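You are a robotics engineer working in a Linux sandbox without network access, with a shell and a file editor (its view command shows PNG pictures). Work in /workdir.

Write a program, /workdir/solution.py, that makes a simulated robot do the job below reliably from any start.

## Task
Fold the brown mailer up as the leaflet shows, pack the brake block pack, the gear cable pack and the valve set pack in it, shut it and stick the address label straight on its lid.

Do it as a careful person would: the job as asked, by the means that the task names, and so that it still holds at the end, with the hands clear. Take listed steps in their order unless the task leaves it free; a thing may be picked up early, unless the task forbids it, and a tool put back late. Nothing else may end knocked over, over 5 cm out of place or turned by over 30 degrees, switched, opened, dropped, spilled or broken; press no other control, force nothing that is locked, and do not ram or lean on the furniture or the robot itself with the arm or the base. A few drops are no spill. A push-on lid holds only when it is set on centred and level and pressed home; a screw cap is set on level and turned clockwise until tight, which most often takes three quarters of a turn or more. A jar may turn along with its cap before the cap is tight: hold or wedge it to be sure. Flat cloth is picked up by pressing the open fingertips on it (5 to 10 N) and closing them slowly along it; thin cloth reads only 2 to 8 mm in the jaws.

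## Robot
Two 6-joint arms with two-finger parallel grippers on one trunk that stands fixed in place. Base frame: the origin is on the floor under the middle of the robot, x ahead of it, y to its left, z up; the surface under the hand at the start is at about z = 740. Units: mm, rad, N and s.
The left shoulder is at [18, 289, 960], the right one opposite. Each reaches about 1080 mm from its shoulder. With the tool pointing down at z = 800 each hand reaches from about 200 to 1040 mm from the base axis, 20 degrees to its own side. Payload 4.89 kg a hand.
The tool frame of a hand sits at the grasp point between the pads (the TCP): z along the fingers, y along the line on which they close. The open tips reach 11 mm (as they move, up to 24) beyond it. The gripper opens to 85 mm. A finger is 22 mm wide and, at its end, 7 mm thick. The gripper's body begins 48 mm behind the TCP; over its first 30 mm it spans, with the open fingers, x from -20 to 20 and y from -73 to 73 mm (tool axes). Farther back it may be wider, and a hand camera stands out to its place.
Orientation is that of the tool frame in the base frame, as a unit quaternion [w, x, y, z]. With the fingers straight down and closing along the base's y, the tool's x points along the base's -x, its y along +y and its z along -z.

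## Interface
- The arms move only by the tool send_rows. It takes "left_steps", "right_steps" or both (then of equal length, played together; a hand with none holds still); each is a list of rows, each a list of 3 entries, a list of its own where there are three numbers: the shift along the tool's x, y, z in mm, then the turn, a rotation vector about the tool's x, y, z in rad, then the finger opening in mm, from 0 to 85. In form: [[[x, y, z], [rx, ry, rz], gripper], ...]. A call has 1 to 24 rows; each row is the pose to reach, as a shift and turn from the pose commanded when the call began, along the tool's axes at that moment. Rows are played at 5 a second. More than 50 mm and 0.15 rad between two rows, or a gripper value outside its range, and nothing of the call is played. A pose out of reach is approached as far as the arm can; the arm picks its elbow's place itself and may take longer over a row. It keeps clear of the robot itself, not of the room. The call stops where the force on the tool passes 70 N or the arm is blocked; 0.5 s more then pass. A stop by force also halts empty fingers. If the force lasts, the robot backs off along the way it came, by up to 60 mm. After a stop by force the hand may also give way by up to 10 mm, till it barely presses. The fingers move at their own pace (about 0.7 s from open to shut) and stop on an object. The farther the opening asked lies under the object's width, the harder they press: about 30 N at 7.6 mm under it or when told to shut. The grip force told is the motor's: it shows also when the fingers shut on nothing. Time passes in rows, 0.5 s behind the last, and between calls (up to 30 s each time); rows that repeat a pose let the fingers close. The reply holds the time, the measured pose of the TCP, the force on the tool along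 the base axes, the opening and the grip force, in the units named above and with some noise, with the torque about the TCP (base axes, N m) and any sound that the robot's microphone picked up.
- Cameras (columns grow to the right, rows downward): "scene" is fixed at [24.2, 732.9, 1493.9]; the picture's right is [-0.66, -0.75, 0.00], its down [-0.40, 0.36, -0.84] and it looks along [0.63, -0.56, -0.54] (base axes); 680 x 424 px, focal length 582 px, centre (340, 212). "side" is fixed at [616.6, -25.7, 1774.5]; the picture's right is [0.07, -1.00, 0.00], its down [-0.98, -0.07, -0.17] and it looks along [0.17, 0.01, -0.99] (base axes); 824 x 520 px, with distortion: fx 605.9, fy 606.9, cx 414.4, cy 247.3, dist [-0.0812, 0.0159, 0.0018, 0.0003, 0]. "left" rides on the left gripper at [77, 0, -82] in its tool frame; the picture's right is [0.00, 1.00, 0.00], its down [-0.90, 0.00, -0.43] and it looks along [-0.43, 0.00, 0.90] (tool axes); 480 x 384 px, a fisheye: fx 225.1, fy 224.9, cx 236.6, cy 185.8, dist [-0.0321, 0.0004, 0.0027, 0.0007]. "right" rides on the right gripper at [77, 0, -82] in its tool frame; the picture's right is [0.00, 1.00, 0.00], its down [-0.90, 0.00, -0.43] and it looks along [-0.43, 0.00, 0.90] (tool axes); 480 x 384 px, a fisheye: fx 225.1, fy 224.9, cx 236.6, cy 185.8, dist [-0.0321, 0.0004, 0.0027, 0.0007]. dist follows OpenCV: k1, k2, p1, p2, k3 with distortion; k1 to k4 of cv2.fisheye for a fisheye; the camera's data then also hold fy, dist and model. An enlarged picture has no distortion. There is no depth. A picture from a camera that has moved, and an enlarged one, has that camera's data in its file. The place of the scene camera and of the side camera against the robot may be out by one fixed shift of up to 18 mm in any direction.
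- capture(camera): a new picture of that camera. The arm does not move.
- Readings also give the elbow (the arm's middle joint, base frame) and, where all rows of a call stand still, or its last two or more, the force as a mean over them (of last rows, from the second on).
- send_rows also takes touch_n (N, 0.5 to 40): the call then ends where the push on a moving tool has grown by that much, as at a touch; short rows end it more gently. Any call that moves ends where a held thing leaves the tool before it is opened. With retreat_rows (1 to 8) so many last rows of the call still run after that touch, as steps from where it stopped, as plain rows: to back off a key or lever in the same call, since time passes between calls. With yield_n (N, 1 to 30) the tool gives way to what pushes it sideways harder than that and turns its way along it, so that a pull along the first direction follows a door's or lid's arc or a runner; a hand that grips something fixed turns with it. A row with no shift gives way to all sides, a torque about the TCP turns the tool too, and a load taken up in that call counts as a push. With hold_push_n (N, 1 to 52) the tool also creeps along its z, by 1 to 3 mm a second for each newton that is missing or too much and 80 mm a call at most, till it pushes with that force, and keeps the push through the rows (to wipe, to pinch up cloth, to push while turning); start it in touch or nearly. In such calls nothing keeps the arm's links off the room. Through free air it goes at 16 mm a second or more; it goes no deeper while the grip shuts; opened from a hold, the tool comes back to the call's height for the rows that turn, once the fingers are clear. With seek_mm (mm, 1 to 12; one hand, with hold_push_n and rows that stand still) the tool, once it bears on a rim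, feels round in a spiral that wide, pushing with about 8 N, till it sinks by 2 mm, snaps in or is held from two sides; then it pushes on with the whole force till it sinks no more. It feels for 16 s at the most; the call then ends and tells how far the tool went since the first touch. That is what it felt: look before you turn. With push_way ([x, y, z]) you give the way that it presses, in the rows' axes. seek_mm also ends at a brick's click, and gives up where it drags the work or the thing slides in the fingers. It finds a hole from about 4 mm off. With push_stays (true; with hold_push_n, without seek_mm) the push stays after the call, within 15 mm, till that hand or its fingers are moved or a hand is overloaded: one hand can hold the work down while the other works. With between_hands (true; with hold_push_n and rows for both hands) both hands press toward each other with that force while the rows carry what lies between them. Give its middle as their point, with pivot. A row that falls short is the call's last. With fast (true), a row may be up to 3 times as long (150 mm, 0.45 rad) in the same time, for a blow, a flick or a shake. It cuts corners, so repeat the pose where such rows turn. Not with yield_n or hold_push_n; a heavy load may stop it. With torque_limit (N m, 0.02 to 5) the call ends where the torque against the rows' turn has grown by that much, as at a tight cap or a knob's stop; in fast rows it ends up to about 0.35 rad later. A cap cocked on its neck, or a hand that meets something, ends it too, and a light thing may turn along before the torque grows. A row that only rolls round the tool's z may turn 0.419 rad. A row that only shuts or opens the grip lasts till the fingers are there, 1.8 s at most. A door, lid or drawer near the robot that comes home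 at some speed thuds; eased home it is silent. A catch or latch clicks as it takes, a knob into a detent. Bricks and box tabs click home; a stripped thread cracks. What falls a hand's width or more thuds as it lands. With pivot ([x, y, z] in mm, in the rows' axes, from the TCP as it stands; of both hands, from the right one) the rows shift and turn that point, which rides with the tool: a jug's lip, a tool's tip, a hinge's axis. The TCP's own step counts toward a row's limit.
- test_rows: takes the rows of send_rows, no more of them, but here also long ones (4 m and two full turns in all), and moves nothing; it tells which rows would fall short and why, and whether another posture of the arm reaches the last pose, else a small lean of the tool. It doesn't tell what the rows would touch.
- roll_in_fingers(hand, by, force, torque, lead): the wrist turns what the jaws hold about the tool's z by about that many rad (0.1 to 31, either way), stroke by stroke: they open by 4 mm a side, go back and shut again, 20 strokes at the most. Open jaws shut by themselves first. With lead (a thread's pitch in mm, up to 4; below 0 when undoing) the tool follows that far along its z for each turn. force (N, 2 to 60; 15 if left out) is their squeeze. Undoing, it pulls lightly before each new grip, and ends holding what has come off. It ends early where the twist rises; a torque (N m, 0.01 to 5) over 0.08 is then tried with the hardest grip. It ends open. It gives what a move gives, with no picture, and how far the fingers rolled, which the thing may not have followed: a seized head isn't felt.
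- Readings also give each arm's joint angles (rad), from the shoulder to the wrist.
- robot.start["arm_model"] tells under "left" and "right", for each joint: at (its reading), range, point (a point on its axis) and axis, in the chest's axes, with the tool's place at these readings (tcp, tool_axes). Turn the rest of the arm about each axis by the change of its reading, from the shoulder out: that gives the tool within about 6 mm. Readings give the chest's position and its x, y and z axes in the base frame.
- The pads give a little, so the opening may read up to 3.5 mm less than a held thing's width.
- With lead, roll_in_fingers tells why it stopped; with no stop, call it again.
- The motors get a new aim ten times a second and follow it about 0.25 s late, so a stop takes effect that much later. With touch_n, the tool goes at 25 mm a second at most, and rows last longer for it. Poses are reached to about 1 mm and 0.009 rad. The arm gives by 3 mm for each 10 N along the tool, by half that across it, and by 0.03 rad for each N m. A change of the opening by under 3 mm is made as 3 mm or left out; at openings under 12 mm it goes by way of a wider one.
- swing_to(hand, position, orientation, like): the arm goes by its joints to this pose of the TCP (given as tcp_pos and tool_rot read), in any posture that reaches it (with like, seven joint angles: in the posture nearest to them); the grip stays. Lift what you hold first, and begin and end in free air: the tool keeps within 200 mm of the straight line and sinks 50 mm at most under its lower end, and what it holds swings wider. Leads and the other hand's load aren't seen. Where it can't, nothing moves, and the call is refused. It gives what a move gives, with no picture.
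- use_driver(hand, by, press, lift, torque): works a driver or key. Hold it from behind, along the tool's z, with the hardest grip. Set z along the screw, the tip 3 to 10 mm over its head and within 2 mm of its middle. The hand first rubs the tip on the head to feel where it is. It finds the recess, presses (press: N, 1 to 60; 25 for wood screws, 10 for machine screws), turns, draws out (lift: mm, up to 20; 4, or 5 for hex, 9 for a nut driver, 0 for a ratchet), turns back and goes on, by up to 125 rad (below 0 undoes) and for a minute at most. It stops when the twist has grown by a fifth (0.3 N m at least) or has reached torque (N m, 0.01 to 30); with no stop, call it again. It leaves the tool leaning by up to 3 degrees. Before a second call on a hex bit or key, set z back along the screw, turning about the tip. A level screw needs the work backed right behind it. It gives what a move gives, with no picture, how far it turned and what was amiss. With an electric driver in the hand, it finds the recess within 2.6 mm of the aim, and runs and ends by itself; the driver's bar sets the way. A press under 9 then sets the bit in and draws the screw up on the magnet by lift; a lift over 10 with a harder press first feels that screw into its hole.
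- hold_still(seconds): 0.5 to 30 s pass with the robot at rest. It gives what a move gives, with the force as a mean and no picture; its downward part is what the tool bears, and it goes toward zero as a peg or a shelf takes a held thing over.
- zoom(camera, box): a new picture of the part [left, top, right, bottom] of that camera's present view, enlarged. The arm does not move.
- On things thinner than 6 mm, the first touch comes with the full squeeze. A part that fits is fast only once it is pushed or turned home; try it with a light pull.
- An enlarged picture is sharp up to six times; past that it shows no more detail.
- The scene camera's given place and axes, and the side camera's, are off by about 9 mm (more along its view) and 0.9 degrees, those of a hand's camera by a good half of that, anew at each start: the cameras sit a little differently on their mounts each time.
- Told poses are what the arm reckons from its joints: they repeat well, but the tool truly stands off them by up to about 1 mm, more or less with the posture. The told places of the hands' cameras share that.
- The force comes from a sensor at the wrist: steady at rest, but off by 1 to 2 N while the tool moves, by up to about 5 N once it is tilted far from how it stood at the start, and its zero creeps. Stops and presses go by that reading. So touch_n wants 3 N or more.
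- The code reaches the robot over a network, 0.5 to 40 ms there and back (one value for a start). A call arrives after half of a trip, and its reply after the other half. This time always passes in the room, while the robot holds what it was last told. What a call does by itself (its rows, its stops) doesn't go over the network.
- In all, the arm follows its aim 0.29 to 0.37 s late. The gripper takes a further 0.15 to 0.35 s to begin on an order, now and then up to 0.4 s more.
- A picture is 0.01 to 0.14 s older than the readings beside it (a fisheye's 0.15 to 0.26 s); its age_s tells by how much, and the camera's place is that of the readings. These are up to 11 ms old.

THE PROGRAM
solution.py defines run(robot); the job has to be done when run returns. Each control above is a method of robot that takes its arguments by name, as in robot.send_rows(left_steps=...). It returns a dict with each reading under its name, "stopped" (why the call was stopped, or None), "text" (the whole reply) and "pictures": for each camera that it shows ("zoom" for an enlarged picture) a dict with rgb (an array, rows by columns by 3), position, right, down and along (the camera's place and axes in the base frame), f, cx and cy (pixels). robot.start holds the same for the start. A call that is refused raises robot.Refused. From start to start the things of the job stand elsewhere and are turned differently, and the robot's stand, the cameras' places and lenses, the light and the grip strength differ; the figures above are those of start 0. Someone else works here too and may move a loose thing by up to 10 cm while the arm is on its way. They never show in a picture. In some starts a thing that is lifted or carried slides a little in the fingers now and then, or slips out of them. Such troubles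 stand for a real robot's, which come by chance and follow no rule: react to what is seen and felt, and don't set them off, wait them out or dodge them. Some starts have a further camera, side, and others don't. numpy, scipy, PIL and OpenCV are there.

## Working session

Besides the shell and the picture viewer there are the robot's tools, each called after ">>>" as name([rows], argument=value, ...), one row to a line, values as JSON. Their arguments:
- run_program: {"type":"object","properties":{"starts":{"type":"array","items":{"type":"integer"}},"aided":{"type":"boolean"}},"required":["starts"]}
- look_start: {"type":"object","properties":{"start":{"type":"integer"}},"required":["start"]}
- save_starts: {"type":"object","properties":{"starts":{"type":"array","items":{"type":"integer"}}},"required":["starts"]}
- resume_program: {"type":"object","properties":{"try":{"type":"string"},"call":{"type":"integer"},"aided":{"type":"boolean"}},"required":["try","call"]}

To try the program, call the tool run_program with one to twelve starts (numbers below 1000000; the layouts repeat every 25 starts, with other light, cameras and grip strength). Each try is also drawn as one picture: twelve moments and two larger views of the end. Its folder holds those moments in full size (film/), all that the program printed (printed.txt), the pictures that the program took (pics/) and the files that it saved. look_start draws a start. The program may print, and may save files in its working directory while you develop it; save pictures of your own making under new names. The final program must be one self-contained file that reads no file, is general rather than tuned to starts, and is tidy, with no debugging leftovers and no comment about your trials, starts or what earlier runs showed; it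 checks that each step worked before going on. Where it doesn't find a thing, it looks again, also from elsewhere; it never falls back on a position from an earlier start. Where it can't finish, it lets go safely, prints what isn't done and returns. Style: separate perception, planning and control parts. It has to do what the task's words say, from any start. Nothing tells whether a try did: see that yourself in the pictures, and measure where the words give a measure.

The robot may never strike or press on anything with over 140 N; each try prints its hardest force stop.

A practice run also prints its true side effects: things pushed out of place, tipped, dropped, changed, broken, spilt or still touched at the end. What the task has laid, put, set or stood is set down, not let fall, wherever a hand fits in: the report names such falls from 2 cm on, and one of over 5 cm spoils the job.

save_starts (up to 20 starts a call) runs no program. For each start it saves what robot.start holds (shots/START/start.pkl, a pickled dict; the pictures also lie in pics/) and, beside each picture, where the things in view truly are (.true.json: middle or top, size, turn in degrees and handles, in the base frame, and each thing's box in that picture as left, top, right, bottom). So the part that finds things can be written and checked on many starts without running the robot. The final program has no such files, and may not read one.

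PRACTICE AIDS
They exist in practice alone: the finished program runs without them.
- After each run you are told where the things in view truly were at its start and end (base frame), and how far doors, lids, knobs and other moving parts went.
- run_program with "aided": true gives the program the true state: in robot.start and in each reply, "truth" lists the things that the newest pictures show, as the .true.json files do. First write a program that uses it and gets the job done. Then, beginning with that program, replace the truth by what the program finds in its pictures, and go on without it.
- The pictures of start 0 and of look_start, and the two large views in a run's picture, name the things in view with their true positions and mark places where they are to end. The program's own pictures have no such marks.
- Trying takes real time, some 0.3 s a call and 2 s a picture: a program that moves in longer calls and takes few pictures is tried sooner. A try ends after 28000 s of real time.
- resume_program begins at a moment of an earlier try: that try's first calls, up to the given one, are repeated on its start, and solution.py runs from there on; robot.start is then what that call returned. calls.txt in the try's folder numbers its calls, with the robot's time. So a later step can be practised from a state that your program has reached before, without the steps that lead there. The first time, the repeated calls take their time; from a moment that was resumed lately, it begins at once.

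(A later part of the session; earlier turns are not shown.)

```bash
cd /workdir; sed -n 1,420p src/3_planning.py
```

```text
# ======================================================================================
# Planning: hand paths in the frames of the things, and room on the table
# ======================================================================================
# Paths at the mailer are written for the right hand at the right side; mirrored() gives
# the left hand's. Card springs back, so each crease is bent past its mark and held there.

Waypoint = namedtuple('Waypoint', 'pose opening step wait')
Hold = namedtuple('Hold', 'pose opening force', defaults=(0, 20))

SETTING_TIME = 3.0
FINGER_TIME = 0.8


def path(poses, step=40, opening=None, wait=0.0):
    """Waypoints through the poses at step mm a row, resting at the last one for wait seconds."""
    poses = list(poses)
    openings = [opening] * len(poses) if np.ndim(opening) == 0 else opening
    waits = [0.0] * (len(poses) - 1) + [wait]
    return [Waypoint(frame, width, step, rest) for frame, width, rest in zip(poses, openings, waits)]


def placed(frame, waypoints):
    return [point._replace(pose=frame @ point.pose) for point in waypoints]


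def mirrored(frame):
    return np.diag([-1.0, 1, 1, 1]) @ frame @ np.diag([1.0, -1, 1, 1])


def for_hand(hand, frame):
    return frame if hand == 'right' else mirrored(frame)


def attitude(lean, towards, camera):
    """A hand leaning from upright towards one azimuth, with its camera at another."""
    (sin, cos), (y, x) = sin_cos(lean), sin_cos(towards)
    return axes((-sin * x, -sin * y, -cos), np.array([*sin_cos(camera)[::-1], 0]))


def tool(point, rotation, opening=0, offset=(0, 0, 0)):
    """The hand's pose with the middle of its fingertips, moved by offset, at the point."""
    return pose(point - rotation @ np.add(offset, (0, 0, tip_length(opening))), rotation)


def fingertip(point, push, rotation):
    """The shut hand just touching, in the direction push, the plane through the point."""
    tip = np.vstack([finger_points(0, finger) for finger in (1, -1)]) - (0, 0, tip_length(0))
    reach = (tip[tip[:, 2] >= -12] @ rotation.T @ push).max()
    return tool(point - reach * push, rotation)


def against(folds, name, spot, rotation, opening=0, finger=0, offset=(0, 0, 0)):
    """The hand with a fingertip (0 for both) against a panel's outer face, at a spot of the flat mailer."""
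    panel = panel_frames(folds)[name]
    hand = tool(apply(panel, (*spot, 0)), rotation, opening, np.add(offset, (0, finger * (opening / 2 + 3), 0)))
    points = np.vstack([finger_points(opening, side) for side in (1, -1) if side * finger >= 0])
    points = apply(inverse(panel) @ hand, points)
    depth = points[PANELS[name].slab.distance(points) <= 0, 2].max()
    return pose(-depth * panel[:3, 2]) @ hand


def drawn_back(frame, height):
    """The hand drawn back along its own axis until it is at least this high over the table."""
    return frame @ shift(z=min(0, (TABLE + height - frame[2, 3]) / min(frame[2, 2], -0.5)))


def along_keys(keys, count):
    """Even steps from each row of numbers to the next."""
    return [row for a, b in zip(keys, keys[1:]) for row in np.linspace(a, b, count)]


# ---- Places to look from

HOME = tool((235, -35, 190), attitude(22, 0, -90))
LOOKOUTS = (tool((90, -40, 230), attitude(5, 0, -120)), tool((150, 30, 240), attitude(10, 0, -10)),
            tool((330, 40, 200), attitude(10, -90, -90)))
LABEL_VIEW = tool((0, -22, 91), attitude(20, -90, -90))


# ---- The long walls. The mailer's front overhangs the table, so a finger gets under it.

OVERFOLD = 160
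LID_CLEAR = 146
BACK_WALL_HOLD = Hold(fingertip((10, 88, CARD), DOWN, attitude(20, 180, 180)))
FLAT_HOLD = Hold(fingertip((-15, 25, CARD), DOWN, attitude(40, 180, 180)))
BASE_HOLD = Hold(fingertip((10, -7, CARD), DOWN, attitude(40, 180, -90)), force=21)
SIDE_HOLD = Hold(tool((-172, 9, CARD), attitude(21, 180, 180), 56, (11, 0, 0)), opening=56)


def ramp(angle, hinge, length, lean, depth=10, press=0.0):
    """The fingertip under a panel that points to the front from its hinge, raised by angle."""
    rotation = attitude(lean, -90, -90)
    sin, cos = sin_cos(angle)
    normal, outward = np.array([0, sin, cos]), np.array([0, -cos, sin])
    if angle < 90 - lean:
        return tool(hinge + length * outward - CARD / 2 * normal, rotation, offset=(-11, 0, -depth))
    return fingertip(hinge + (length - depth) * outward + (press - CARD / 2) * normal, normal, rotation)


def behind(angle, radius, x, rotation, bend=0.0, press=0.0):
    """The fingertip behind the back wall, or behind the lid, which leads the wall by bend."""
    wall = min(radius, 58.8)
    sin, cos = sin_cos(angle)
    point = np.array([x, 54 + wall * cos, CARD / 2 + wall * sin])
    if radius > wall:
        sin, cos = sin_cos(angle + bend)
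        point += (radius - wall) * np.array([0, cos, sin])
    normal = np.array([0, -sin, cos])
    return fingertip(point + (press - CARD / 2) * normal, normal, rotation)


def plan_back_crease():
    """Rock the base up about the back crease, so that the lid later stands off the table."""
    def under(angle):
        return ramp(angle, (38, 54, CARD / 2), 167, min(45, 82 - angle), depth=14)

    start, end = shift(y=-22) @ under(-3), shift(y=-30) @ under(14)
    return (path([raised(start, 130), raised(start, 60)], opening=0) + path([start], 15)
            + path(map(under, span(-3, 62, 4)), 15, wait=SETTING_TIME)
            + path([*map(under, span(62, 14, 6)), end], 20) + path([shift(y=-20, z=100) @ end]))


def plan_front_wall():
    def under(angle, press=0.0):
        return ramp(angle, (38, -54, CARD / 2), 58.8, np.interp(angle, [45, 120], [45, 15]), press=press)

    start = shift(y=-22) @ under(-8)
    return (path([raised(start, 130), raised(start, 60)], opening=0) + path([start, under(-8)], 15)
            + path([*map(under, span(-8, OVERFOLD, 5)), under(OVERFOLD, 8)], 8, wait=1.5 * SETTING_TIME)
            + path([*map(under, span(155, 75, 10)), shift(y=-15, z=70) @ under(75)]))


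def at_wing(angle, bend):
    """The fingertip against the far edge of the right wing, with the back wall at angle."""
    rotation = attitude(20, 0, 0)
    if angle + bend >= 90:
        return behind(angle, 133, 97, rotation, bend)
    (wall_sin, wall_cos), (sin, cos) = sin_cos(angle), sin_cos(angle + bend)
    point = (97, 54 + 58.8 * wall_cos + 92 * cos + CARD / 2 * sin, CARD / 2 + 58.8 * wall_sin + 92 * sin - 18)
    return fingertip(point, np.array([0, -1.0, 0]), rotation)


def reach_wing(angle):
    start = shift(y=15) @ at_wing(angle, 0)
    return path([shift(x=110, z=100) @ start, raised(start, 70), start], opening=0)


def plan_back_lift(rest):
    """Pull the lid up from its rest angle, so that the back wall stays half raised."""
    low = rest - 7
    return (reach_wing(low)
            + path([at_wing(a, min(10, a - low)) for a in span(low, 82, 4)], 14, wait=SETTING_TIME)
            + path([at_wing(a, 0) for a in span(85, 33, 6)], 20) + reach_wing(33)[::-1])


def on_back_wall(angle, radius=48, press=0.0):
    return behind(angle, radius, 37, attitude(35, 55, 0), press=press)


def plan_back_wall(rest):
    """Pull the lid over to the front, slide down to the back wall and press it until the lid nears the front wall."""
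    def slide(part):
        rotation = attitude(20 + 15 * part, 55 * part, 0)
        return behind(124 + 14 * part, 133 - 85 * part, 97 - 60 * min(1, 1.5 * part), rotation, 10 * (1 - part))

    low = rest - 8
    return (reach_wing(low) + path([at_wing(a, min(10, a - low)) for a in span(low, 124, 4)], 14)
            + path(map(slide, np.linspace(0, 1, 14)), 10) + path(map(on_back_wall, span(138, LID_CLEAR, 3))))


def under_lid(slope, wall):
    """The left fingertip under the end of the lid, which rises to the front at this slope."""
    sin, cos = sin_cos(wall)
    return ramp(slope, (-25, 54 + 58.8 * cos, CARD / 2 + 58.8 * sin), 157.5, min(45, 85 - slope), depth=14)


def plan_lid_lift():
    """The left hand leaves its hold and takes the lid up, so that it will not bear on the front wall."""
    start = shift(y=-25) @ under_lid(18, LID_CLEAR)
    return (path([raised(SIDE_HOLD.pose, 40)])
            + path([shift(-30, -130, 60) @ SIDE_HOLD.pose, shift(x=-120) @ start, start], opening=0)
            + path([under_lid(slope, LID_CLEAR) for slope in span(18, 42, 4)], 15))


def plan_overfold():
    """Paths for both hands: the right one presses the back wall far over as the left one bends the lid back."""
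    walls = np.linspace(LID_CLEAR, OVERFOLD, 7)
    slopes = [*np.linspace(42, 50, 7), *span(54, 77, 4)]
    return {'right': path([*map(on_back_wall, walls), on_back_wall(OVERFOLD, press=4.5)]),
            'left': path(map(under_lid, slopes, chain(walls, repeat(OVERFOLD))), 15, wait=SETTING_TIME)}


def plan_lid_drop():
    end = shift(y=-40) @ under_lid(36, OVERFOLD)
    return (path([*(under_lid(slope, OVERFOLD) for slope in span(77, 36, 6)), end], 20)
            + path([shift(x=-170, z=40) @ end]))


def plan_back_release():
    ease = [on_back_wall(155 - 65 * part, 48 - 20 * part) for part in np.linspace(0, 1, 8)]
    return (path([*ease, shift(45, 28) @ ease[-1], shift(110, 32) @ ease[-1]], 12)
            + path([shift(170, 10, 45) @ ease[-1], HOME], 25))


# ---- The ears and the side walls

INSIDE_HOLD = Hold(fingertip((-38, 0, CARD), DOWN, attitude(11, 205, -122)))
FIRM_INSIDE_HOLD = INSIDE_HOLD._replace(force=28)
INNER_FINGER = 1
SPREAD = 44


def plan_ear(end, wall, rest):
    """Push the front or back ear round into the box, from its rest angle on a wall that stands at this angle."""
    def push(angle):
        if end == 'back':
            lean, towards = np.interp(angle, [20, 80], [45, 40]), np.interp(angle, [-35, 20, 80, 150], [30, 5, -10, -55])
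            rotation = attitude(lean, towards, np.interp(angle, [0, 80], [-125, -100]))
        else:
            lean, towards = np.interp(angle, [60, 150], [24, 36]), np.interp(angle, [-55, -20, 110, 160], [-35, 0, 0, 20])
            rotation = attitude(lean, towards, -100)
        folds = {f'{end} wall': np.interp(angle, [0, 90], [wall, 90]), f'right {end} ear': angle}
        return against(folds, f'right {end} ear', (125, 76 * outward), rotation)

    outward, low = 1 if end == 'back' else -1, min(rest, -20) - 4
    start = shift(50, 18 * outward) @ push(low)
    return (path([shift(x=40, z=90) @ start, raised(start, 30)], opening=0)
            + path([start, shift(8, 16 * outward) @ push(low)], 15)
            + path(map(push, span(low, OVERFOLD, 8)), 14, wait=SETTING_TIME)
            + path([*map(push, span(OVERFOLD, 76, 12)), shift(x=60, z=70) @ push(76)], 25))


def plan_uprighting():
    """Folding the ears pulls the long walls outwards: nudge them back."""
    def back(angle):
        return against({'back wall': angle}, 'back wall', (84, 88), attitude(55, 20, -140))

    def front(angle):
        return against({'front wall': angle}, 'front wall', (70, -100), attitude(30, -50, -100))

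    return (path([shift(70, 10, 70) @ back(74), shift(x=40) @ back(74), back(74)], opening=0)
            + path([back(94)], 5, wait=0.4) + path([back(80), shift(x=60) @ back(80)], 20)
            + path([shift(x=90, z=30) @ front(72), front(72)])
            + path([front(94)], 5, wait=0.4) + path([front(70), shift(x=50, z=30) @ front(70)], 20))


def plan_side_crease():
    """Lift the side by its overhanging front edge, so that its far end stays off the table."""
    def under(angle):
        rotation = attitude(58, np.interp(angle, [15, 65], [-90, -60]), -90)
        return against({'right outer wall': angle}, 'right outer wall', (142, -55.5), rotation, offset=(-11, 0, -12))

    start, end = shift(y=-25) @ under(-8), shift(y=-35) @ under(16)
    return (path([shift(x=40, z=130) @ start, raised(start, 40)], opening=0) + path([start], 20)
            + path(map(under, span(-8, 66, 4)), 12, wait=SETTING_TIME)
            + path([*map(under, span(66, 16, 6)), end], 20) + path([shift(40, -20, 110) @ end]))


def plan_side_wall(rest):
    """Raise the side from its rest angle, press its narrow top over the ears and roll the inner wall in."""
    def heave(angle):
        opening = np.interp(angle, [55, 85], [0, SPREAD])
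        spot = (np.interp(angle, [15, 50], [208, 193]), 0)
        rotation = attitude(np.interp(angle, [35, 90], [45, 25]), 0, -90)
        return against({'right outer wall': angle}, 'right inner wall', spot, rotation, opening, INNER_FINGER), opening

    def roll(angle):
        rotation = attitude(np.interp(angle, [0, 60, 110], [25, 15, 8]), 0, -90)
        folds = {'right outer wall': 90, 'right wall top': angle}
        spot = (np.interp(angle, [20, 80], [195, 170]), 0)
        return against(folds, 'right inner wall', spot, rotation, SPREAD, INNER_FINGER)

    low = rest - 7
    poses, openings = zip(*map(heave, span(low, 90, 4)))
    start = shift(x=28) @ poses[0]
    return (path([shift(x=20, z=110) @ start, raised(start, 40)], opening=0) + path([start], 15)
            + path(poses, 12, openings) + path(map(roll, span(0, 95, 5)), 8)
            + path([raised(roll(95), -6)], 2, wait=SETTING_TIME) + plan_inner_wall())


def plan_side_retake(rest):
    """Raise a side that has sprung back with its inner wall curled, which the open jaws reach round."""
    upright = tool((96, 0, 46), attitude(14, 0, -90), 62, (0, -INNER_FINGER * 31, 0))
    outer = PANELS['right outer wall']
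    poses = [turn(outer.axis, angle - 90, outer.hinge) @ upright for angle in span(rest - 8, 90, 4)]
    start = poses[0] @ shift(z=-45)
    return path([raised(start, 90), start], opening=62) + path(poses, 10) + plan_inner_wall()


def inner_finger(x, z, lean):
    return tool((x, 0, z), attitude(lean, 0, -90), SPREAD, (0, INNER_FINGER * SPREAD / 2, 0))


def plan_inner_wall():
    """Push the inner wall down into the box and out against the ears, until its tabs find their slots."""
    down = ((52, 55, 6), (53, 20, 0), (56, 11, -5), (66, 11, -5))
    out = ((72, 13, -5), (92, 22, -5), (93, 23, -5), (94, 18, -5), (95, 9, -5))
    return (path([inner_finger(*key) for key in down], 6, SPREAD)
            + path([inner_finger(*key) for key in out], 2, wait=0.4)
            + path([inner_finger(72, 12, -5), inner_finger(72, 75, 0)]))


def plan_side_press(depth):
    """Press on the wall's top, so that the tabs click into the base."""
    def on_top(z):
        return tool((87.5, 0, z), attitude(0, 0, -90))

    return (path([on_top(90)], opening=0, wait=FINGER_TIME) + path([on_top(68)], 10)
            + path([on_top(62 - depth)], 3, wait=0.8) + path([on_top(110)]))


# ---- The packs

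GRIP_DEPTH = 8.5
CARRY_HEIGHT = 30
Slot = namedtuple('Slot', 'x tilt')
# The outer packs go in tilted, so that the hand leans clear of the side walls. The fingers
# find no room beside the middle one, which is let go just above its neighbours.
SLOTS = dict(zip(PACKS, (Slot(-49, -12), Slot(44, 12), Slot(-5, 0))))
SLOT_Y = 6


def pack_grip(pack):
    """The hand's pose in the frame of the pack that it holds."""
    return tool((0, 0, pack.height - GRIP_DEPTH), attitude(0, 0, 0), pack.width)


def pack_in_box(pack):
    """The pose at which a pack is let go in the mailer."""
    x, tilt = SLOTS[pack]
    sin = sin_cos(tilt)[0]
    height = CARD + 1 + abs(sin) * pack.width / 2 if tilt else CARD + 19.5 - (pack.height - GRIP_DEPTH)
    return shift(x, SLOT_Y, height) @ turn((0, 1, 0), -tilt) @ planar(0, 0, -90)


def above_slot(pack):
    return shift(x=-np.sign(SLOTS[pack].tilt) * 12, z=55) @ pack_in_box(pack)


def grips(pack, frame):
    """The pack's pose as seen from either end, the one with the hand's camera towards the robot first."""
    return sorted((frame, frame @ planar(0, 0, 180)), key=lambda end: end[0, 0] + 0.3 * end[1, 0])


def shoving_poses(pack, frame):
    """Ways to set the shut fingertips on the middle of a pack."""
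    top = apply(frame, (0, 0, pack.height))
    return [fingertip(top, DOWN, attitude(lean, towards, camera))
            for lean, towards, camera in ((10, 180, 180), (25, 180, 180), (25, -135, -135), (35, 180, -120),
                                          (35, -90, -90), (35, -135, -60))]


def plan_carry(pack, start):
    """The pack's way, in the mailer's frame: low over the table, round the lid and up over the side wall."""
    lifted = raised(start, CARRY_HEIGHT)
    aside = shift(x=max(0, 260 - start[0, 3])) @ lifted
    return [lifted, aside, pose((260, 0, CARRY_HEIGHT), start[:3, :3]), planar(175, 0, -90, CARRY_HEIGHT),
            planar(165, 0, -90, 78), raised(above_slot(pack), 15)]


def hand_gap(frame, opening, points):
    """How near a hand at this pose comes to the points."""
    balls = hand_balls(opening)
    gaps = np.linalg.norm(apply(frame, balls[:, :3])[:, None] - points, axis=2) - balls[:, 3:]
    return gaps.min(initial=np.inf)


# ---- The lid

OPEN_BOX = {'front wall': 90, 'back wall': 90,
            **{f'{side} {name}': 90 for side in HANDS
               for name in ('front ear', 'back ear', 'outer wall', 'wall top', 'inner wall')}}
WALL_PINCH = tool((90, -13, 40), attitude(30, -90, -90))
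FRONT_PINCH = tool((35, -54, 40), attitude(0, 0, 0))
RIM_HOLD = Hold(tool((-95, -5, 62), attitude(23, 180, 180), 60, (-3, 0, 0)), opening=60, force=22)


def lid_frames(lid, tuck=0.0):
    return panel_frames({**OPEN_BOX, 'lid': lid, 'tuck': tuck})


def lid_pinch(lid):
    """The left jaws across the top of the lid, reaching over the tuck."""
    return lid_frames(lid)['lid'] @ tool((10, 209, CARD / 2), attitude(90, 102, 180))


def plan_lid_pinch(lid):
    """Ends with the left jaws shut on the lid."""
    pinch = lid_pinch(lid)
    return (path([shift(x=-200, z=80) @ pinch, raised(pinch, 80)], opening=60) + path([pinch], 20)
            + path([pinch], opening=0, wait=FINGER_TIME))


def plan_lid_uprighting(lid):
    """The left hand takes the reclining lid where it can reach it, and bends it upright."""
    top = apply(lid_frames(lid)['tuck'], (0, 270.3, 0))
    pinch = shift(y=max(0, top[1] - 54 - 29)) @ lid_pinch(0)
    return (path([shift(x=-200, z=90) @ pinch, raised(pinch, 90)], opening=85) + path([pinch], 20)
            + path([lid_pinch(0)], 5, 4) + path([lid_pinch(0)], opening=0, wait=FINGER_TIME)
            + path(map(lid_pinch, span(0, 25, 4)), wait=SETTING_TIME) + path(map(lid_pinch, span(25, 0, 4))))


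def plan_lid_release():
    pinch = lid_pinch(0)
    return path([pinch], opening=50, wait=FINGER_TIME) + path([raised(pinch, 80), shift(x=-200, z=80) @ pinch])


def plan_wing():
    def push(angle):
        lean, towards = np.interp(angle, [90, 160], [40, 56]), np.interp(angle, [-5, 90, 160], [20, -30, -72])
        rotation = attitude(lean, towards, np.interp(angle, [0, 160], [-70, -10]))
        return against({**OPEN_BOX, 'right wing': angle}, 'right wing', (119, 170), rotation)

    start = shift(y=12) @ push(-10)
    return (path([shift(x=70) @ start, start], opening=0)
            + path(map(push, span(-10, 160, 8)), 12, wait=SETTING_TIME)
            + path([*map(push, span(160, 75, 12)), shift(x=70) @ push(75)], 25))


def tuck_pinch(lid, tuck):
```

```bash
cd /workdir; sed -n 420,660p src/3_planning.py; cat dev/tail_shadow.py dev/tail_resume.py dev/build.py
```

```text
def tuck_pinch(lid, tuck):
    return lid_frames(lid, tuck)['tuck'] @ tool((0, 242, CARD / 2), attitude(90, 90, 0))


def plan_tuck(lid):
    """Twist the tuck over, and pull the lid forward by it so that it stays leaning over the box."""
    pinch, end = tuck_pinch(lid, 0), tuck_pinch(20, 46)
    twist_over = along_keys(((lid, 0), (-6, 91)), 16)
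    pull = along_keys(((-6, 91), (25, 52), (46, 39)), 7)
    ease = along_keys(((46, 39), (20, 46)), 8)
    back_off = end @ shift(z=-50)
    return (path([shift(x=200, z=42) @ pinch, raised(pinch, 42)], opening=40) + path([pinch], 15)
            + path([pinch], opening=0, wait=FINGER_TIME)
            + path([tuck_pinch(*key) for key in twist_over], wait=SETTING_TIME)
            + path([tuck_pinch(*key) for key in pull], wait=SETTING_TIME)
            + path([tuck_pinch(*key) for key in ease]) + path([end], opening=40, wait=FINGER_TIME)
            + path([back_off, shift(x=150, z=30) @ back_off]))


def astride_corner(lid, tuck, lean, slack=0.0):
    """The pose and opening with one fingertip on the tuck and the other on the lid."""
    frames, rotation = lid_frames(lid, tuck), attitude(lean, -90, 0)
    across = rotation[:, 1] * np.sign(rotation[1, 1])
    on_tuck, crease = apply(frames['tuck'], (0, 248.5, 0)), apply(frames['lid'], (0, 217.5, 0))
    normal = frames['lid'][:3, 2]
    opening = float(np.clip((crease - on_tuck) @ normal / (across @ normal) + slack, 0, 85))
    return tool(on_tuck + across * opening / 2, rotation, opening), opening


def on_lid(lid, opening, press=0.0):
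    """The pose and opening with the rear fingertip on the lid."""
    rotation = attitude(25, -90, 0)
    across = rotation[:, 1] * np.sign(rotation[1, 1])
    point = apply(lid_frames(lid)['lid'], (0, 177.5, press))
    return tool(point - across * opening / 2, rotation, opening), opening


def plan_shutting(lid, tuck):
    """Curl the tuck under between the fingers, lead it in behind the front wall and press the lid down."""
    keys = ((lid, tuck, 0, 12), (max(lid, 40), max(tuck, 55), 0, 10), (48, 80, 5, 6), (50, 121, 18, 0),
            (62, 121, 25, 0), (70, 116, 25, 0))
    poses, openings = zip(*[astride_corner(*key) for key in along_keys(keys, 7)])
    presses, press_openings = zip(on_lid(71, 56), on_lid(76, 66), on_lid(90, 66), on_lid(90, 66, 5))
    return (path([shift(x=170, z=60) @ poses[0], raised(poses[0], 50)], opening=openings[0])
            + path(poses[:1], 15) + path(poses, 8, openings) + path(presses, 3, press_openings, wait=SETTING_TIME)
            + path([raised(presses[-1], 25)], 8) + path([raised(presses[-1], 90)]))


# ---- The label

LABEL_SPOT = shift(x=18, z=60.4) @ turn((1, 0, 0), 1.3)
LABEL_DROOP = 32


def nip(y=-26.0, z=0.0):
    """The jaws above and below the label's lower end."""
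    return tool((0, y, z), attitude(62, -90, 180))


def plan_label_nip():
    start = nip(-66, 4)
    return (path([raised(start @ shift(z=-40), 70), start], opening=30) + path([nip(z=4)], 10)
            + path([nip(z=4)], opening=0, wait=FINGER_TIME))


def plan_label_peel():
    return path([nip(-24, 14), nip(-20, 29), nip(-18, 54)], 5) + path([nip(-18, 94)], 10)


def laying(angle):
    """The jaws with the label's far end on the lid and the label rising to them at angle."""
    sin, cos = sin_cos(angle)
    return nip(38 - 64.5 * cos, 64.5 * sin)


def thumb(y, z):
    return tool((0, y, z), attitude(15, 0, -90))


def plan_dabs():
    """Press the label down, spot by spot, from the end that is already stuck."""
    waypoints = []
    for y in (25, 11, -3, -17, -30):
        waypoints += path([thumb(y, 12)], 15) + path([thumb(y, -3)], 5, wait=0.6) + path([thumb(y, 12)], 8)
    return waypoints


# ---- Room on the table

OVERHANG = 21
BALANCE = shift(y=55)
OVERDRAG = 1.25
LOW_SWEEP = Slab(rectangle(-255, 255, -120, 30), 0)
HIGH_SWEEP = Slab([(-350, -120), (350, -120), (350, 30), (270, 190), (-270, 190), (-350, 30)], 0)


class Room:
    """Plans where on the table the flat mailer is folded and by which way it is dragged there.

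    edge is a frame on the table's front edge, turned like a mailer whose front is along it.
    """

    CELL, HALF = 4, 100

    def __init__(self, edge):
        self.edge = edge
        cells = np.arange(-self.HALF, self.HALF + 1) * self.CELL
        grid = np.stack(np.meshgrid(cells, cells, indexing='ij'), axis=-1)
        self.field = np.min([panel.slab.distance(grid) for panel in PANELS.values()], axis=0)
        self.corners = np.vstack([panel.slab.rims[0] for panel in PANELS.values()])[::4]

    def station(self, along, inset=0.0):
        """The mailer's pose at a place along the edge, with its front overhanging unless it is inset."""
        return self.edge @ shift(along, 54 - OVERHANG + inset)

    def depth(self, points):
        """How far points lie behind the table's edge."""
        return apply(inverse(self.edge), points)[..., 1]

    def along(self, thing):
        return apply(inverse(self.edge), thing[:3, 3])[0]

    def gaps(self, mailers, points):
        """How near the flat mailer comes to each point, over all these poses."""
        local = np.einsum('mji,mpj->mpi', mailers[:, :3, :3], points - mailers[:, None, :3, 3])
        cells = np.clip(np.rint(local[..., :2] / self.CELL).astype(int) + self.HALF, 0, 2 * self.HALF)
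        return self.field[cells[..., 0], cells[..., 1]].min(axis=0)

    @staticmethod
    def leg(start, end, parts):
        """Poses on the way from start to end, turning about the mailer's point of balance."""
        a, b = start @ BALANCE, end @ BALANCE
        yaw, by = yaw_of(a), yaw_of(inverse(a) @ b)
        return np.array([planar(*(a + part * (b - a))[:2, 3], yaw + part * by, TABLE) @ inverse(BALANCE)
                         for part in parts])

    @staticmethod
    def length(start, end):
        distance, angle = apart(start @ BALANCE, end @ BALANCE)
        return distance + 2.6 * angle

    def routes(self, mailer, station):
        """Ways to the station, as lists of poses: straight, or by a place where the mailer turns."""
        yield [mailer, station]
        start, end = mailer @ BALANCE, station @ BALANCE
        by = yaw_of(inverse(start) @ end)
        for x, y, part in product((-40, 0, 40, 80), (-80, -40, 0, 40, 80), (0, 0.5, 1)):
            via = planar(end[0, 3] + x, (start[1, 3] + end[1, 3]) / 2 + y, yaw_of(start) + part * by, TABLE)
            yield [mailer, via @ inverse(BALANCE), station]

    def sweep(self, route):
        return np.vstack([self.leg(a, b, span(0, 1, 14 / (1 + self.length(a, b)))) for a, b in zip(route, route[1:])])

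    def in_the_way(self, route, sweep, thing, margin):
        """Whether the mailer on its route, or a hand at the station, comes too near a thing's points."""
        at_start = self.gaps(sweep[:1], thing).min()
        return (self.gaps(sweep, thing).min() < min(margin, at_start - 4)
                or LOW_SWEEP.distance(apply(inverse(route[-1]), thing)).min() < margin)

    def plan(self, mailer, packs, label, places=None):
        """The best route to a station, and the packs that have to make way for it."""
        stand = solid_points([(label @ STAND_FOOT[0], STAND_FOOT[1])])[::3]
        tall = solid_points([(label, LABEL)])
        things = {pack: solid_points([(frame, pack.slab)])[::4] for pack, frame in packs.items()}
        farthest = max(self.depth(apply(mailer, self.corners)).max(), 320) + 10
        best = (np.inf, None, None)
        for along in places or range(-60, 150, 15):
            station = self.station(along)
            if HIGH_SWEEP.distance(apply(inverse(station), tall)).min() < 15:
                continue
            for route in self.routes(mailer, station):
                cost = sum(self.length(a, b) + 80 for a, b in zip(route, route[1:])) + 0.5 * abs(along)
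                if cost >= best[0]:
                    continue
                sweep = self.sweep(route)
                reach = max(self.depth(apply(frame, self.corners)).max() for frame in sweep[::2])
                if reach > farthest or self.in_the_way(route, sweep, stand, 20):
                    continue
                blocking = [pack for pack, points in things.items() if self.in_the_way(route, sweep, points, 15)]
                best = min(best, (cost + 500 * len(blocking), route, blocking), key=lambda option: option[0])
        if best[1] is None:
            raise Trouble('there is no room to bring the mailer to the edge of the table')
        return best[1:]

    def parking(self, pack, packs, mailer, suits):
        """The nearest pose that suits, to which a pack can be shoved without meeting anything."""
        start = packs[pack]
        others = [(frame, other.slab) for other, frame in packs.items() if other is not pack]
        outermost = max(self.along(frame) for frame in packs.values()) + 50
        offsets = sorted(product(range(-200, 201, 15), repeat=2), key=lambda offset: np.hypot(*offset))
        for x, y in offsets[1:]:
            spot = shift(x, y) @ start
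            if self.along(spot) > outermost or self.depth(spot[:3, 3]) < 65 or spot[0, 3] > max(start[0, 3], 880):
                continue
            way = [solid_points([(blend(start, spot, part), pack.slab)])[::4] for part in np.linspace(0, 1, 7)]
            gaps = [min(slab.distance(apply(inverse(frame), points)).min() for frame, slab in others + mailer)
                    for points in way]
            if min(gaps) >= min(10, gaps[0] - 1) and gaps[-1] > 30 and suits(spot):
                return spot
        raise Trouble(f'there is no free place for the {pack.name}')

    def packing_stations(self, packs, label):
        """Poses for the erected box, wholly on the table, the best placed between packs and label first."""
        by_packs = min(self.along(frame) for frame in packs.values()) - 250
        by_label = self.along(label) + 220
        places = sorted(range(-60, 61, 10), key=lambda along: max(0, along - by_packs)
                        + 3 * max(0, by_label - along) + 0.2 * abs(along))
        return [self.station(along, inset=OVERHANG + 10) for along in places]

    def stroke(self, mailer, goal, folds):
        """For each hand, the fingertip's points for one drag of the mailer towards the goal.

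        The fingertips slip on the card, so they go farther than the mailer is to go.
        """
        frames = panel_frames({**folds, 'base': 0})
        flat = [panel.slab for name, panel in PANELS.items() if frames[name][2, 2] > 0.99]

        def inside(points, margin):
            return np.min([slab.distance(points) for slab in flat], axis=0) < -margin

        spots = np.array([(x, y, CARD) for x in range(-200, 201, 10) for y in range(-100, 251, 10)], float)
        tall = solid_points(mailer_solids(np.eye(4), {**folds, 'base': 0}))
        room = np.linalg.norm(spots[:, None, :2] - tall[tall[:, 2] > 25, :2], axis=2).min(axis=1, initial=np.inf)
        spots = spots[inside(spots, 20) & (room > 65)]
        for longest in (130, 70, 35):
            part = min(1.0, longest / max(self.length(mailer, goal), 1))
            poses = self.leg(mailer, goal, np.linspace(0, part * OVERDRAG, 14))
            slip = inverse(self.leg(mailer, goal, [part])[0]) @ poses[-1]
            tracks = np.stack([apply(frame, spots[inside(apply(slip, spots), 5)]) for frame in poses], axis=1)
            tracks = tracks[(self.depth(tracks).min(axis=1) > 15) & (tracks[..., 0].max(axis=1) < 900)]
            offsets = tracks[:, None] - tracks[None]
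            spread = np.minimum(offsets[..., 1].min(axis=2), 260) - 0.1 * np.abs(offsets[..., 0]).max(axis=2)
            if spread.max(initial=0) > 180:
                return dict(zip(HANDS, tracks[list(np.unravel_index(spread.argmax(), spread.shape))]))
        raise Trouble('the hands find no places to drag the mailer by')
# ---- dev only: compare the eyes with the truth, record everything
import hashlib, pickle, time as _time
MODE = globals().get('MODE', 'fallback')
TRUTH, RECORD = {}, []
NAMES = {'tuck': 'tuck flap', 'left wing': 'left lid wing', 'right wing': 'right lid wing'}
def SHORT(n): return ''.join(w[0] for w in n.split()) if ' ' in n else n
class Spy:
    def __init__(s, robot):
        s.robot, s.start, s.Refused, s.n, s.t = robot, robot.start, robot.Refused, 0, 0; s.note(robot.start)
    def note(s, r):
        t = r.get('truth') or []
        for x in (t.get('things', []) if isinstance(t, dict) else t): TRUTH[x['name']] = dict(x, n=s.n)
        s.t = r.get('time_s', s.t)
        if r.get('stopped') and 'as much as was asked' not in r['stopped'] and 'left the tool' not in r['stopped']: print(f'  [{s.n}] STOP', r['stopped'][:90])
        for l in r.get('text', '').split('\n'):
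            if 'heard' in l and 'heard: click' not in l: print(f'  [{s.n}]', l[:100])
        return r
    def __getattr__(s, name):
        def call(**k):
            s.n += 1
            return s.note(getattr(s.robot, name)(**k))
        return call
def true_mailer(T=None):
    T = T or TRUTH
    if 'brown mailer' not in T: return None
    t = T['brown mailer']; M = planar(*t['centre'][:2], t['yaw'], TABLE)
    F = {n: T['brown mailer ' + NAMES.get(n, n)]['now'] for n in PANELS if 'brown mailer ' + NAMES.get(n, n) in T}
    if t['tilt'] > 5:
        F['base'] = t['tilt']; M = M @ shift(y=-(54 - 54 * sin_cos(t['tilt'])[1]))
    return M, F
def true_thing(name, T=None):
    t = (T or TRUTH).get(name)
    return None if t is None else planar(*t['centre'][:2], t['yaw'], t['centre'][2] - t['size'][2] / 2)
def pose_error(A, B, sym=360):
    D = inverse(B) @ A
    return np.array([D[0, 3], D[1, 3], (yaw_of(D) + sym / 2) % sym - sym / 2])
def fmt(e): return '(%.1f %.1f %.1f)' % tuple(e)
_shot = Eyes.shot
def shot(self, camera, picture, balls):
    s = _shot(self, camera, picture, balls)
    s.meta = (camera, {k: v for k, v in picture.items() if k != 'rgb'}, hashlib.sha1(np.ascontiguousarray(picture['rgb']).tobytes()).hexdigest(), balls.astype(np.float32))
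    return s
Eyes.shot = shot
def shadow(name):
    real = getattr(Eyes, name)
    def method(self, shots, *args):
        mounts = dict(self.mounts); t0 = _time.process_time()
        got = real(self, shots, *args); dt = _time.process_time() - t0
        RECORD.append(dict(method=name, n=SPY.n, shots=[s.meta for s in shots], mounts=mounts, truth=dict(TRUTH),
                           args=[a.name if isinstance(a, Pack) else a for a in args]))
        extra, bad, want = '', got is None, None
        if name in ('flat_mailer', 'calibrate', 'mailer') and true_mailer():
            M, F = true_mailer(); want = (M, F) if name == 'mailer' else M
            if got is not None:
                e = pose_error(got[0] if name == 'mailer' else got, M); extra = fmt(e)
                bad = max(abs(e[:2])) > (40 if name == 'flat_mailer' else 4) or abs(e[2]) > (12 if name == 'flat_mailer' else 2.5)
                if name == 'mailer':
                    d = {n: got[1].get(n, 0) - F.get(n, 0) for n in PANELS if n in F or n == 'base'}
                    extra += ' ' + ' '.join(f'{SHORT(n)}={got[1].get(n, 0):.0f}/{F.get(n, 0):.0f}' for n in d if abs(d[n]) > 6)
                    bad |= any(abs(v) > 12 for n, v in d.items() if n in args[2] and args[2][n] > 5)
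            if name == 'mailer':
                want = (M, {**args[1][0], 'base': 0, **F}); plain = [g for g in args[1] if not g['base']]
                if len(plain) > 1: extra += ' | true ' + ' '.join(f'{SHORT(n)}={F.get(n, 0):.0f}' for n in plain[0] if plain[0][n] != plain[-1].get(n))
        elif name in ('pack', 'label_on_stand', 'label_near'):
            want = true_thing(args[0].name if name == 'pack' else 'address label')
            if got is not None and want is not None:
                e = pose_error(got, want, 180 if name == 'pack' else 360); extra = fmt(e)
                bad = max(abs(e[:2])) > 6 or abs(e[2]) > 6
            if name == 'pack': extra += ' ' + args[0].name[:4]
        if bad or VERBOSE or '|' in extra: print(f'  [{SPY.n}] {"BAD " if bad else ""}{name}', 'NONE' if got is None else '', extra, f'{dt:.0f}s' if dt > 3 else '')
        return want if bad and MODE == 'fallback' and want is not None else got
    setattr(Eyes, name, method)
VERBOSE = globals().get('VERBOSE', False)
for _n in [n for n in vars(Eyes) if not n.startswith('_') and n not in ('shot', 'search_mailer') and callable(vars(Eyes)[n]) and not isinstance(vars(Eyes)[n], staticmethod)]: shadow(_n)
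_steps = Job.steps
def steps(self):
    def wrap(name, f):
        def g():
            print(f'[{SPY.n}] t={SPY.t:.0f} {name}')
            try: f()
            finally: pickle.dump(RECORD, open('record.pkl', 'wb'))
        return g
    return [(n, wrap(n, f)) for n, f in _steps(self)]
Job.steps = steps
_run = run
def run(robot):
    global SPY
    SPY = Spy(robot)
    _run(SPY)
    print(f'[{SPY.n}] t={SPY.t:.0f} end')
# ---- dev only: rebuild the job's state at a moment of an earlier try
import glob, json
TRACE = []
def trace(job):
    rig = job.rig; M, F = true_mailer()
    tips = ' '.join(f"{h[0]}{np.round(apply(inverse(M) @ rig.measured(h), (0, 0, tip_length(rig.width(h))))).astype(int).tolist()}F{np.round(M[:3, :3].T @ rig.reading[h + '_contact_force']).astype(int).tolist()}w{rig.width(h):.0f}".replace(' ', '') for h in TRACE_HANDS)
    print(f'   {SPY.n}', tips, TRUTH['brown mailer']['centre'][:2], TRUTH['brown mailer']['yaw'], ' '.join(f'{SHORT(n)}={F.get(n, 0):.0f}' for n in TRACE))
TRACE_HANDS = ['right']
def resumed(robot, run_name, call):
    global SPY
    d = glob.glob(f'/workdir/runs/{run_name}*')[0]; start = int(d.split('start')[-1])
    R = [r for r in pickle.load(open(d + '/record.pkl', 'rb')) if r['n'] <= call]
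    TRUTH.update(R[-1]['truth']); RECORD.extend(R)
    SPY = Spy(robot); SPY.n = call
    first = pickle.load(open(f'/workdir/shots/{start % 25}/start.pkl', 'rb'))
    SPY.start = {**first, **SPY.hold_still(seconds=0.5)}
    job = Job(SPY); job.eyes.mounts = R[-1]['mounts']
    for h in HANDS:
        if job.rig.opening[h] < 2: job.rig.opening[h] = 0
    job.mailer, job.folds = true_mailer()
    job.packs = {p: true_thing(p.name) for p in PACKS}; job.label = true_thing('address label')
    e = min((590, 640, 690), key=lambda v: abs(v - json.load(open('/workdir/dev/layouts.json'))[str(start % 25)]['edge'][1]))
    job.room = Room(planar(e, 0, -90, TABLE)); job.rig.table_front = e
    job.station = job.room.station(job.room.along(job.mailer))
    send = job.rig.send
    def traced(*a):
        try: return send(*a)
        finally:
            if TRACE: trace(job)
    job.rig.send = traced
    return job
def finish(job, first):
    steps = job.steps(); k = [n for n, _ in steps].index(first)
    for n, f in steps[k:]:
        try: f()
        except Trouble as t:
            print('Stopped:', t); break
    print(f'[{SPY.n}] t={SPY.t:.0f} end')
import glob,sys
def source(): return '\n\n'.join(open(f).read() for f in sorted(glob.glob('/workdir/src/[1-5]_*.py')))
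def load():
    import types; m=types.ModuleType('sol'); open('/tmp/sol_dev.py','w').write(source()); exec(compile(source(),'/tmp/sol_dev.py','exec'),m.__dict__); return m
if __name__=='__main__':
    tail=''.join('\n\n'+open(f).read() for f in sys.argv[1:])
    open('/workdir/solution.py','w').write(source()+tail)
```

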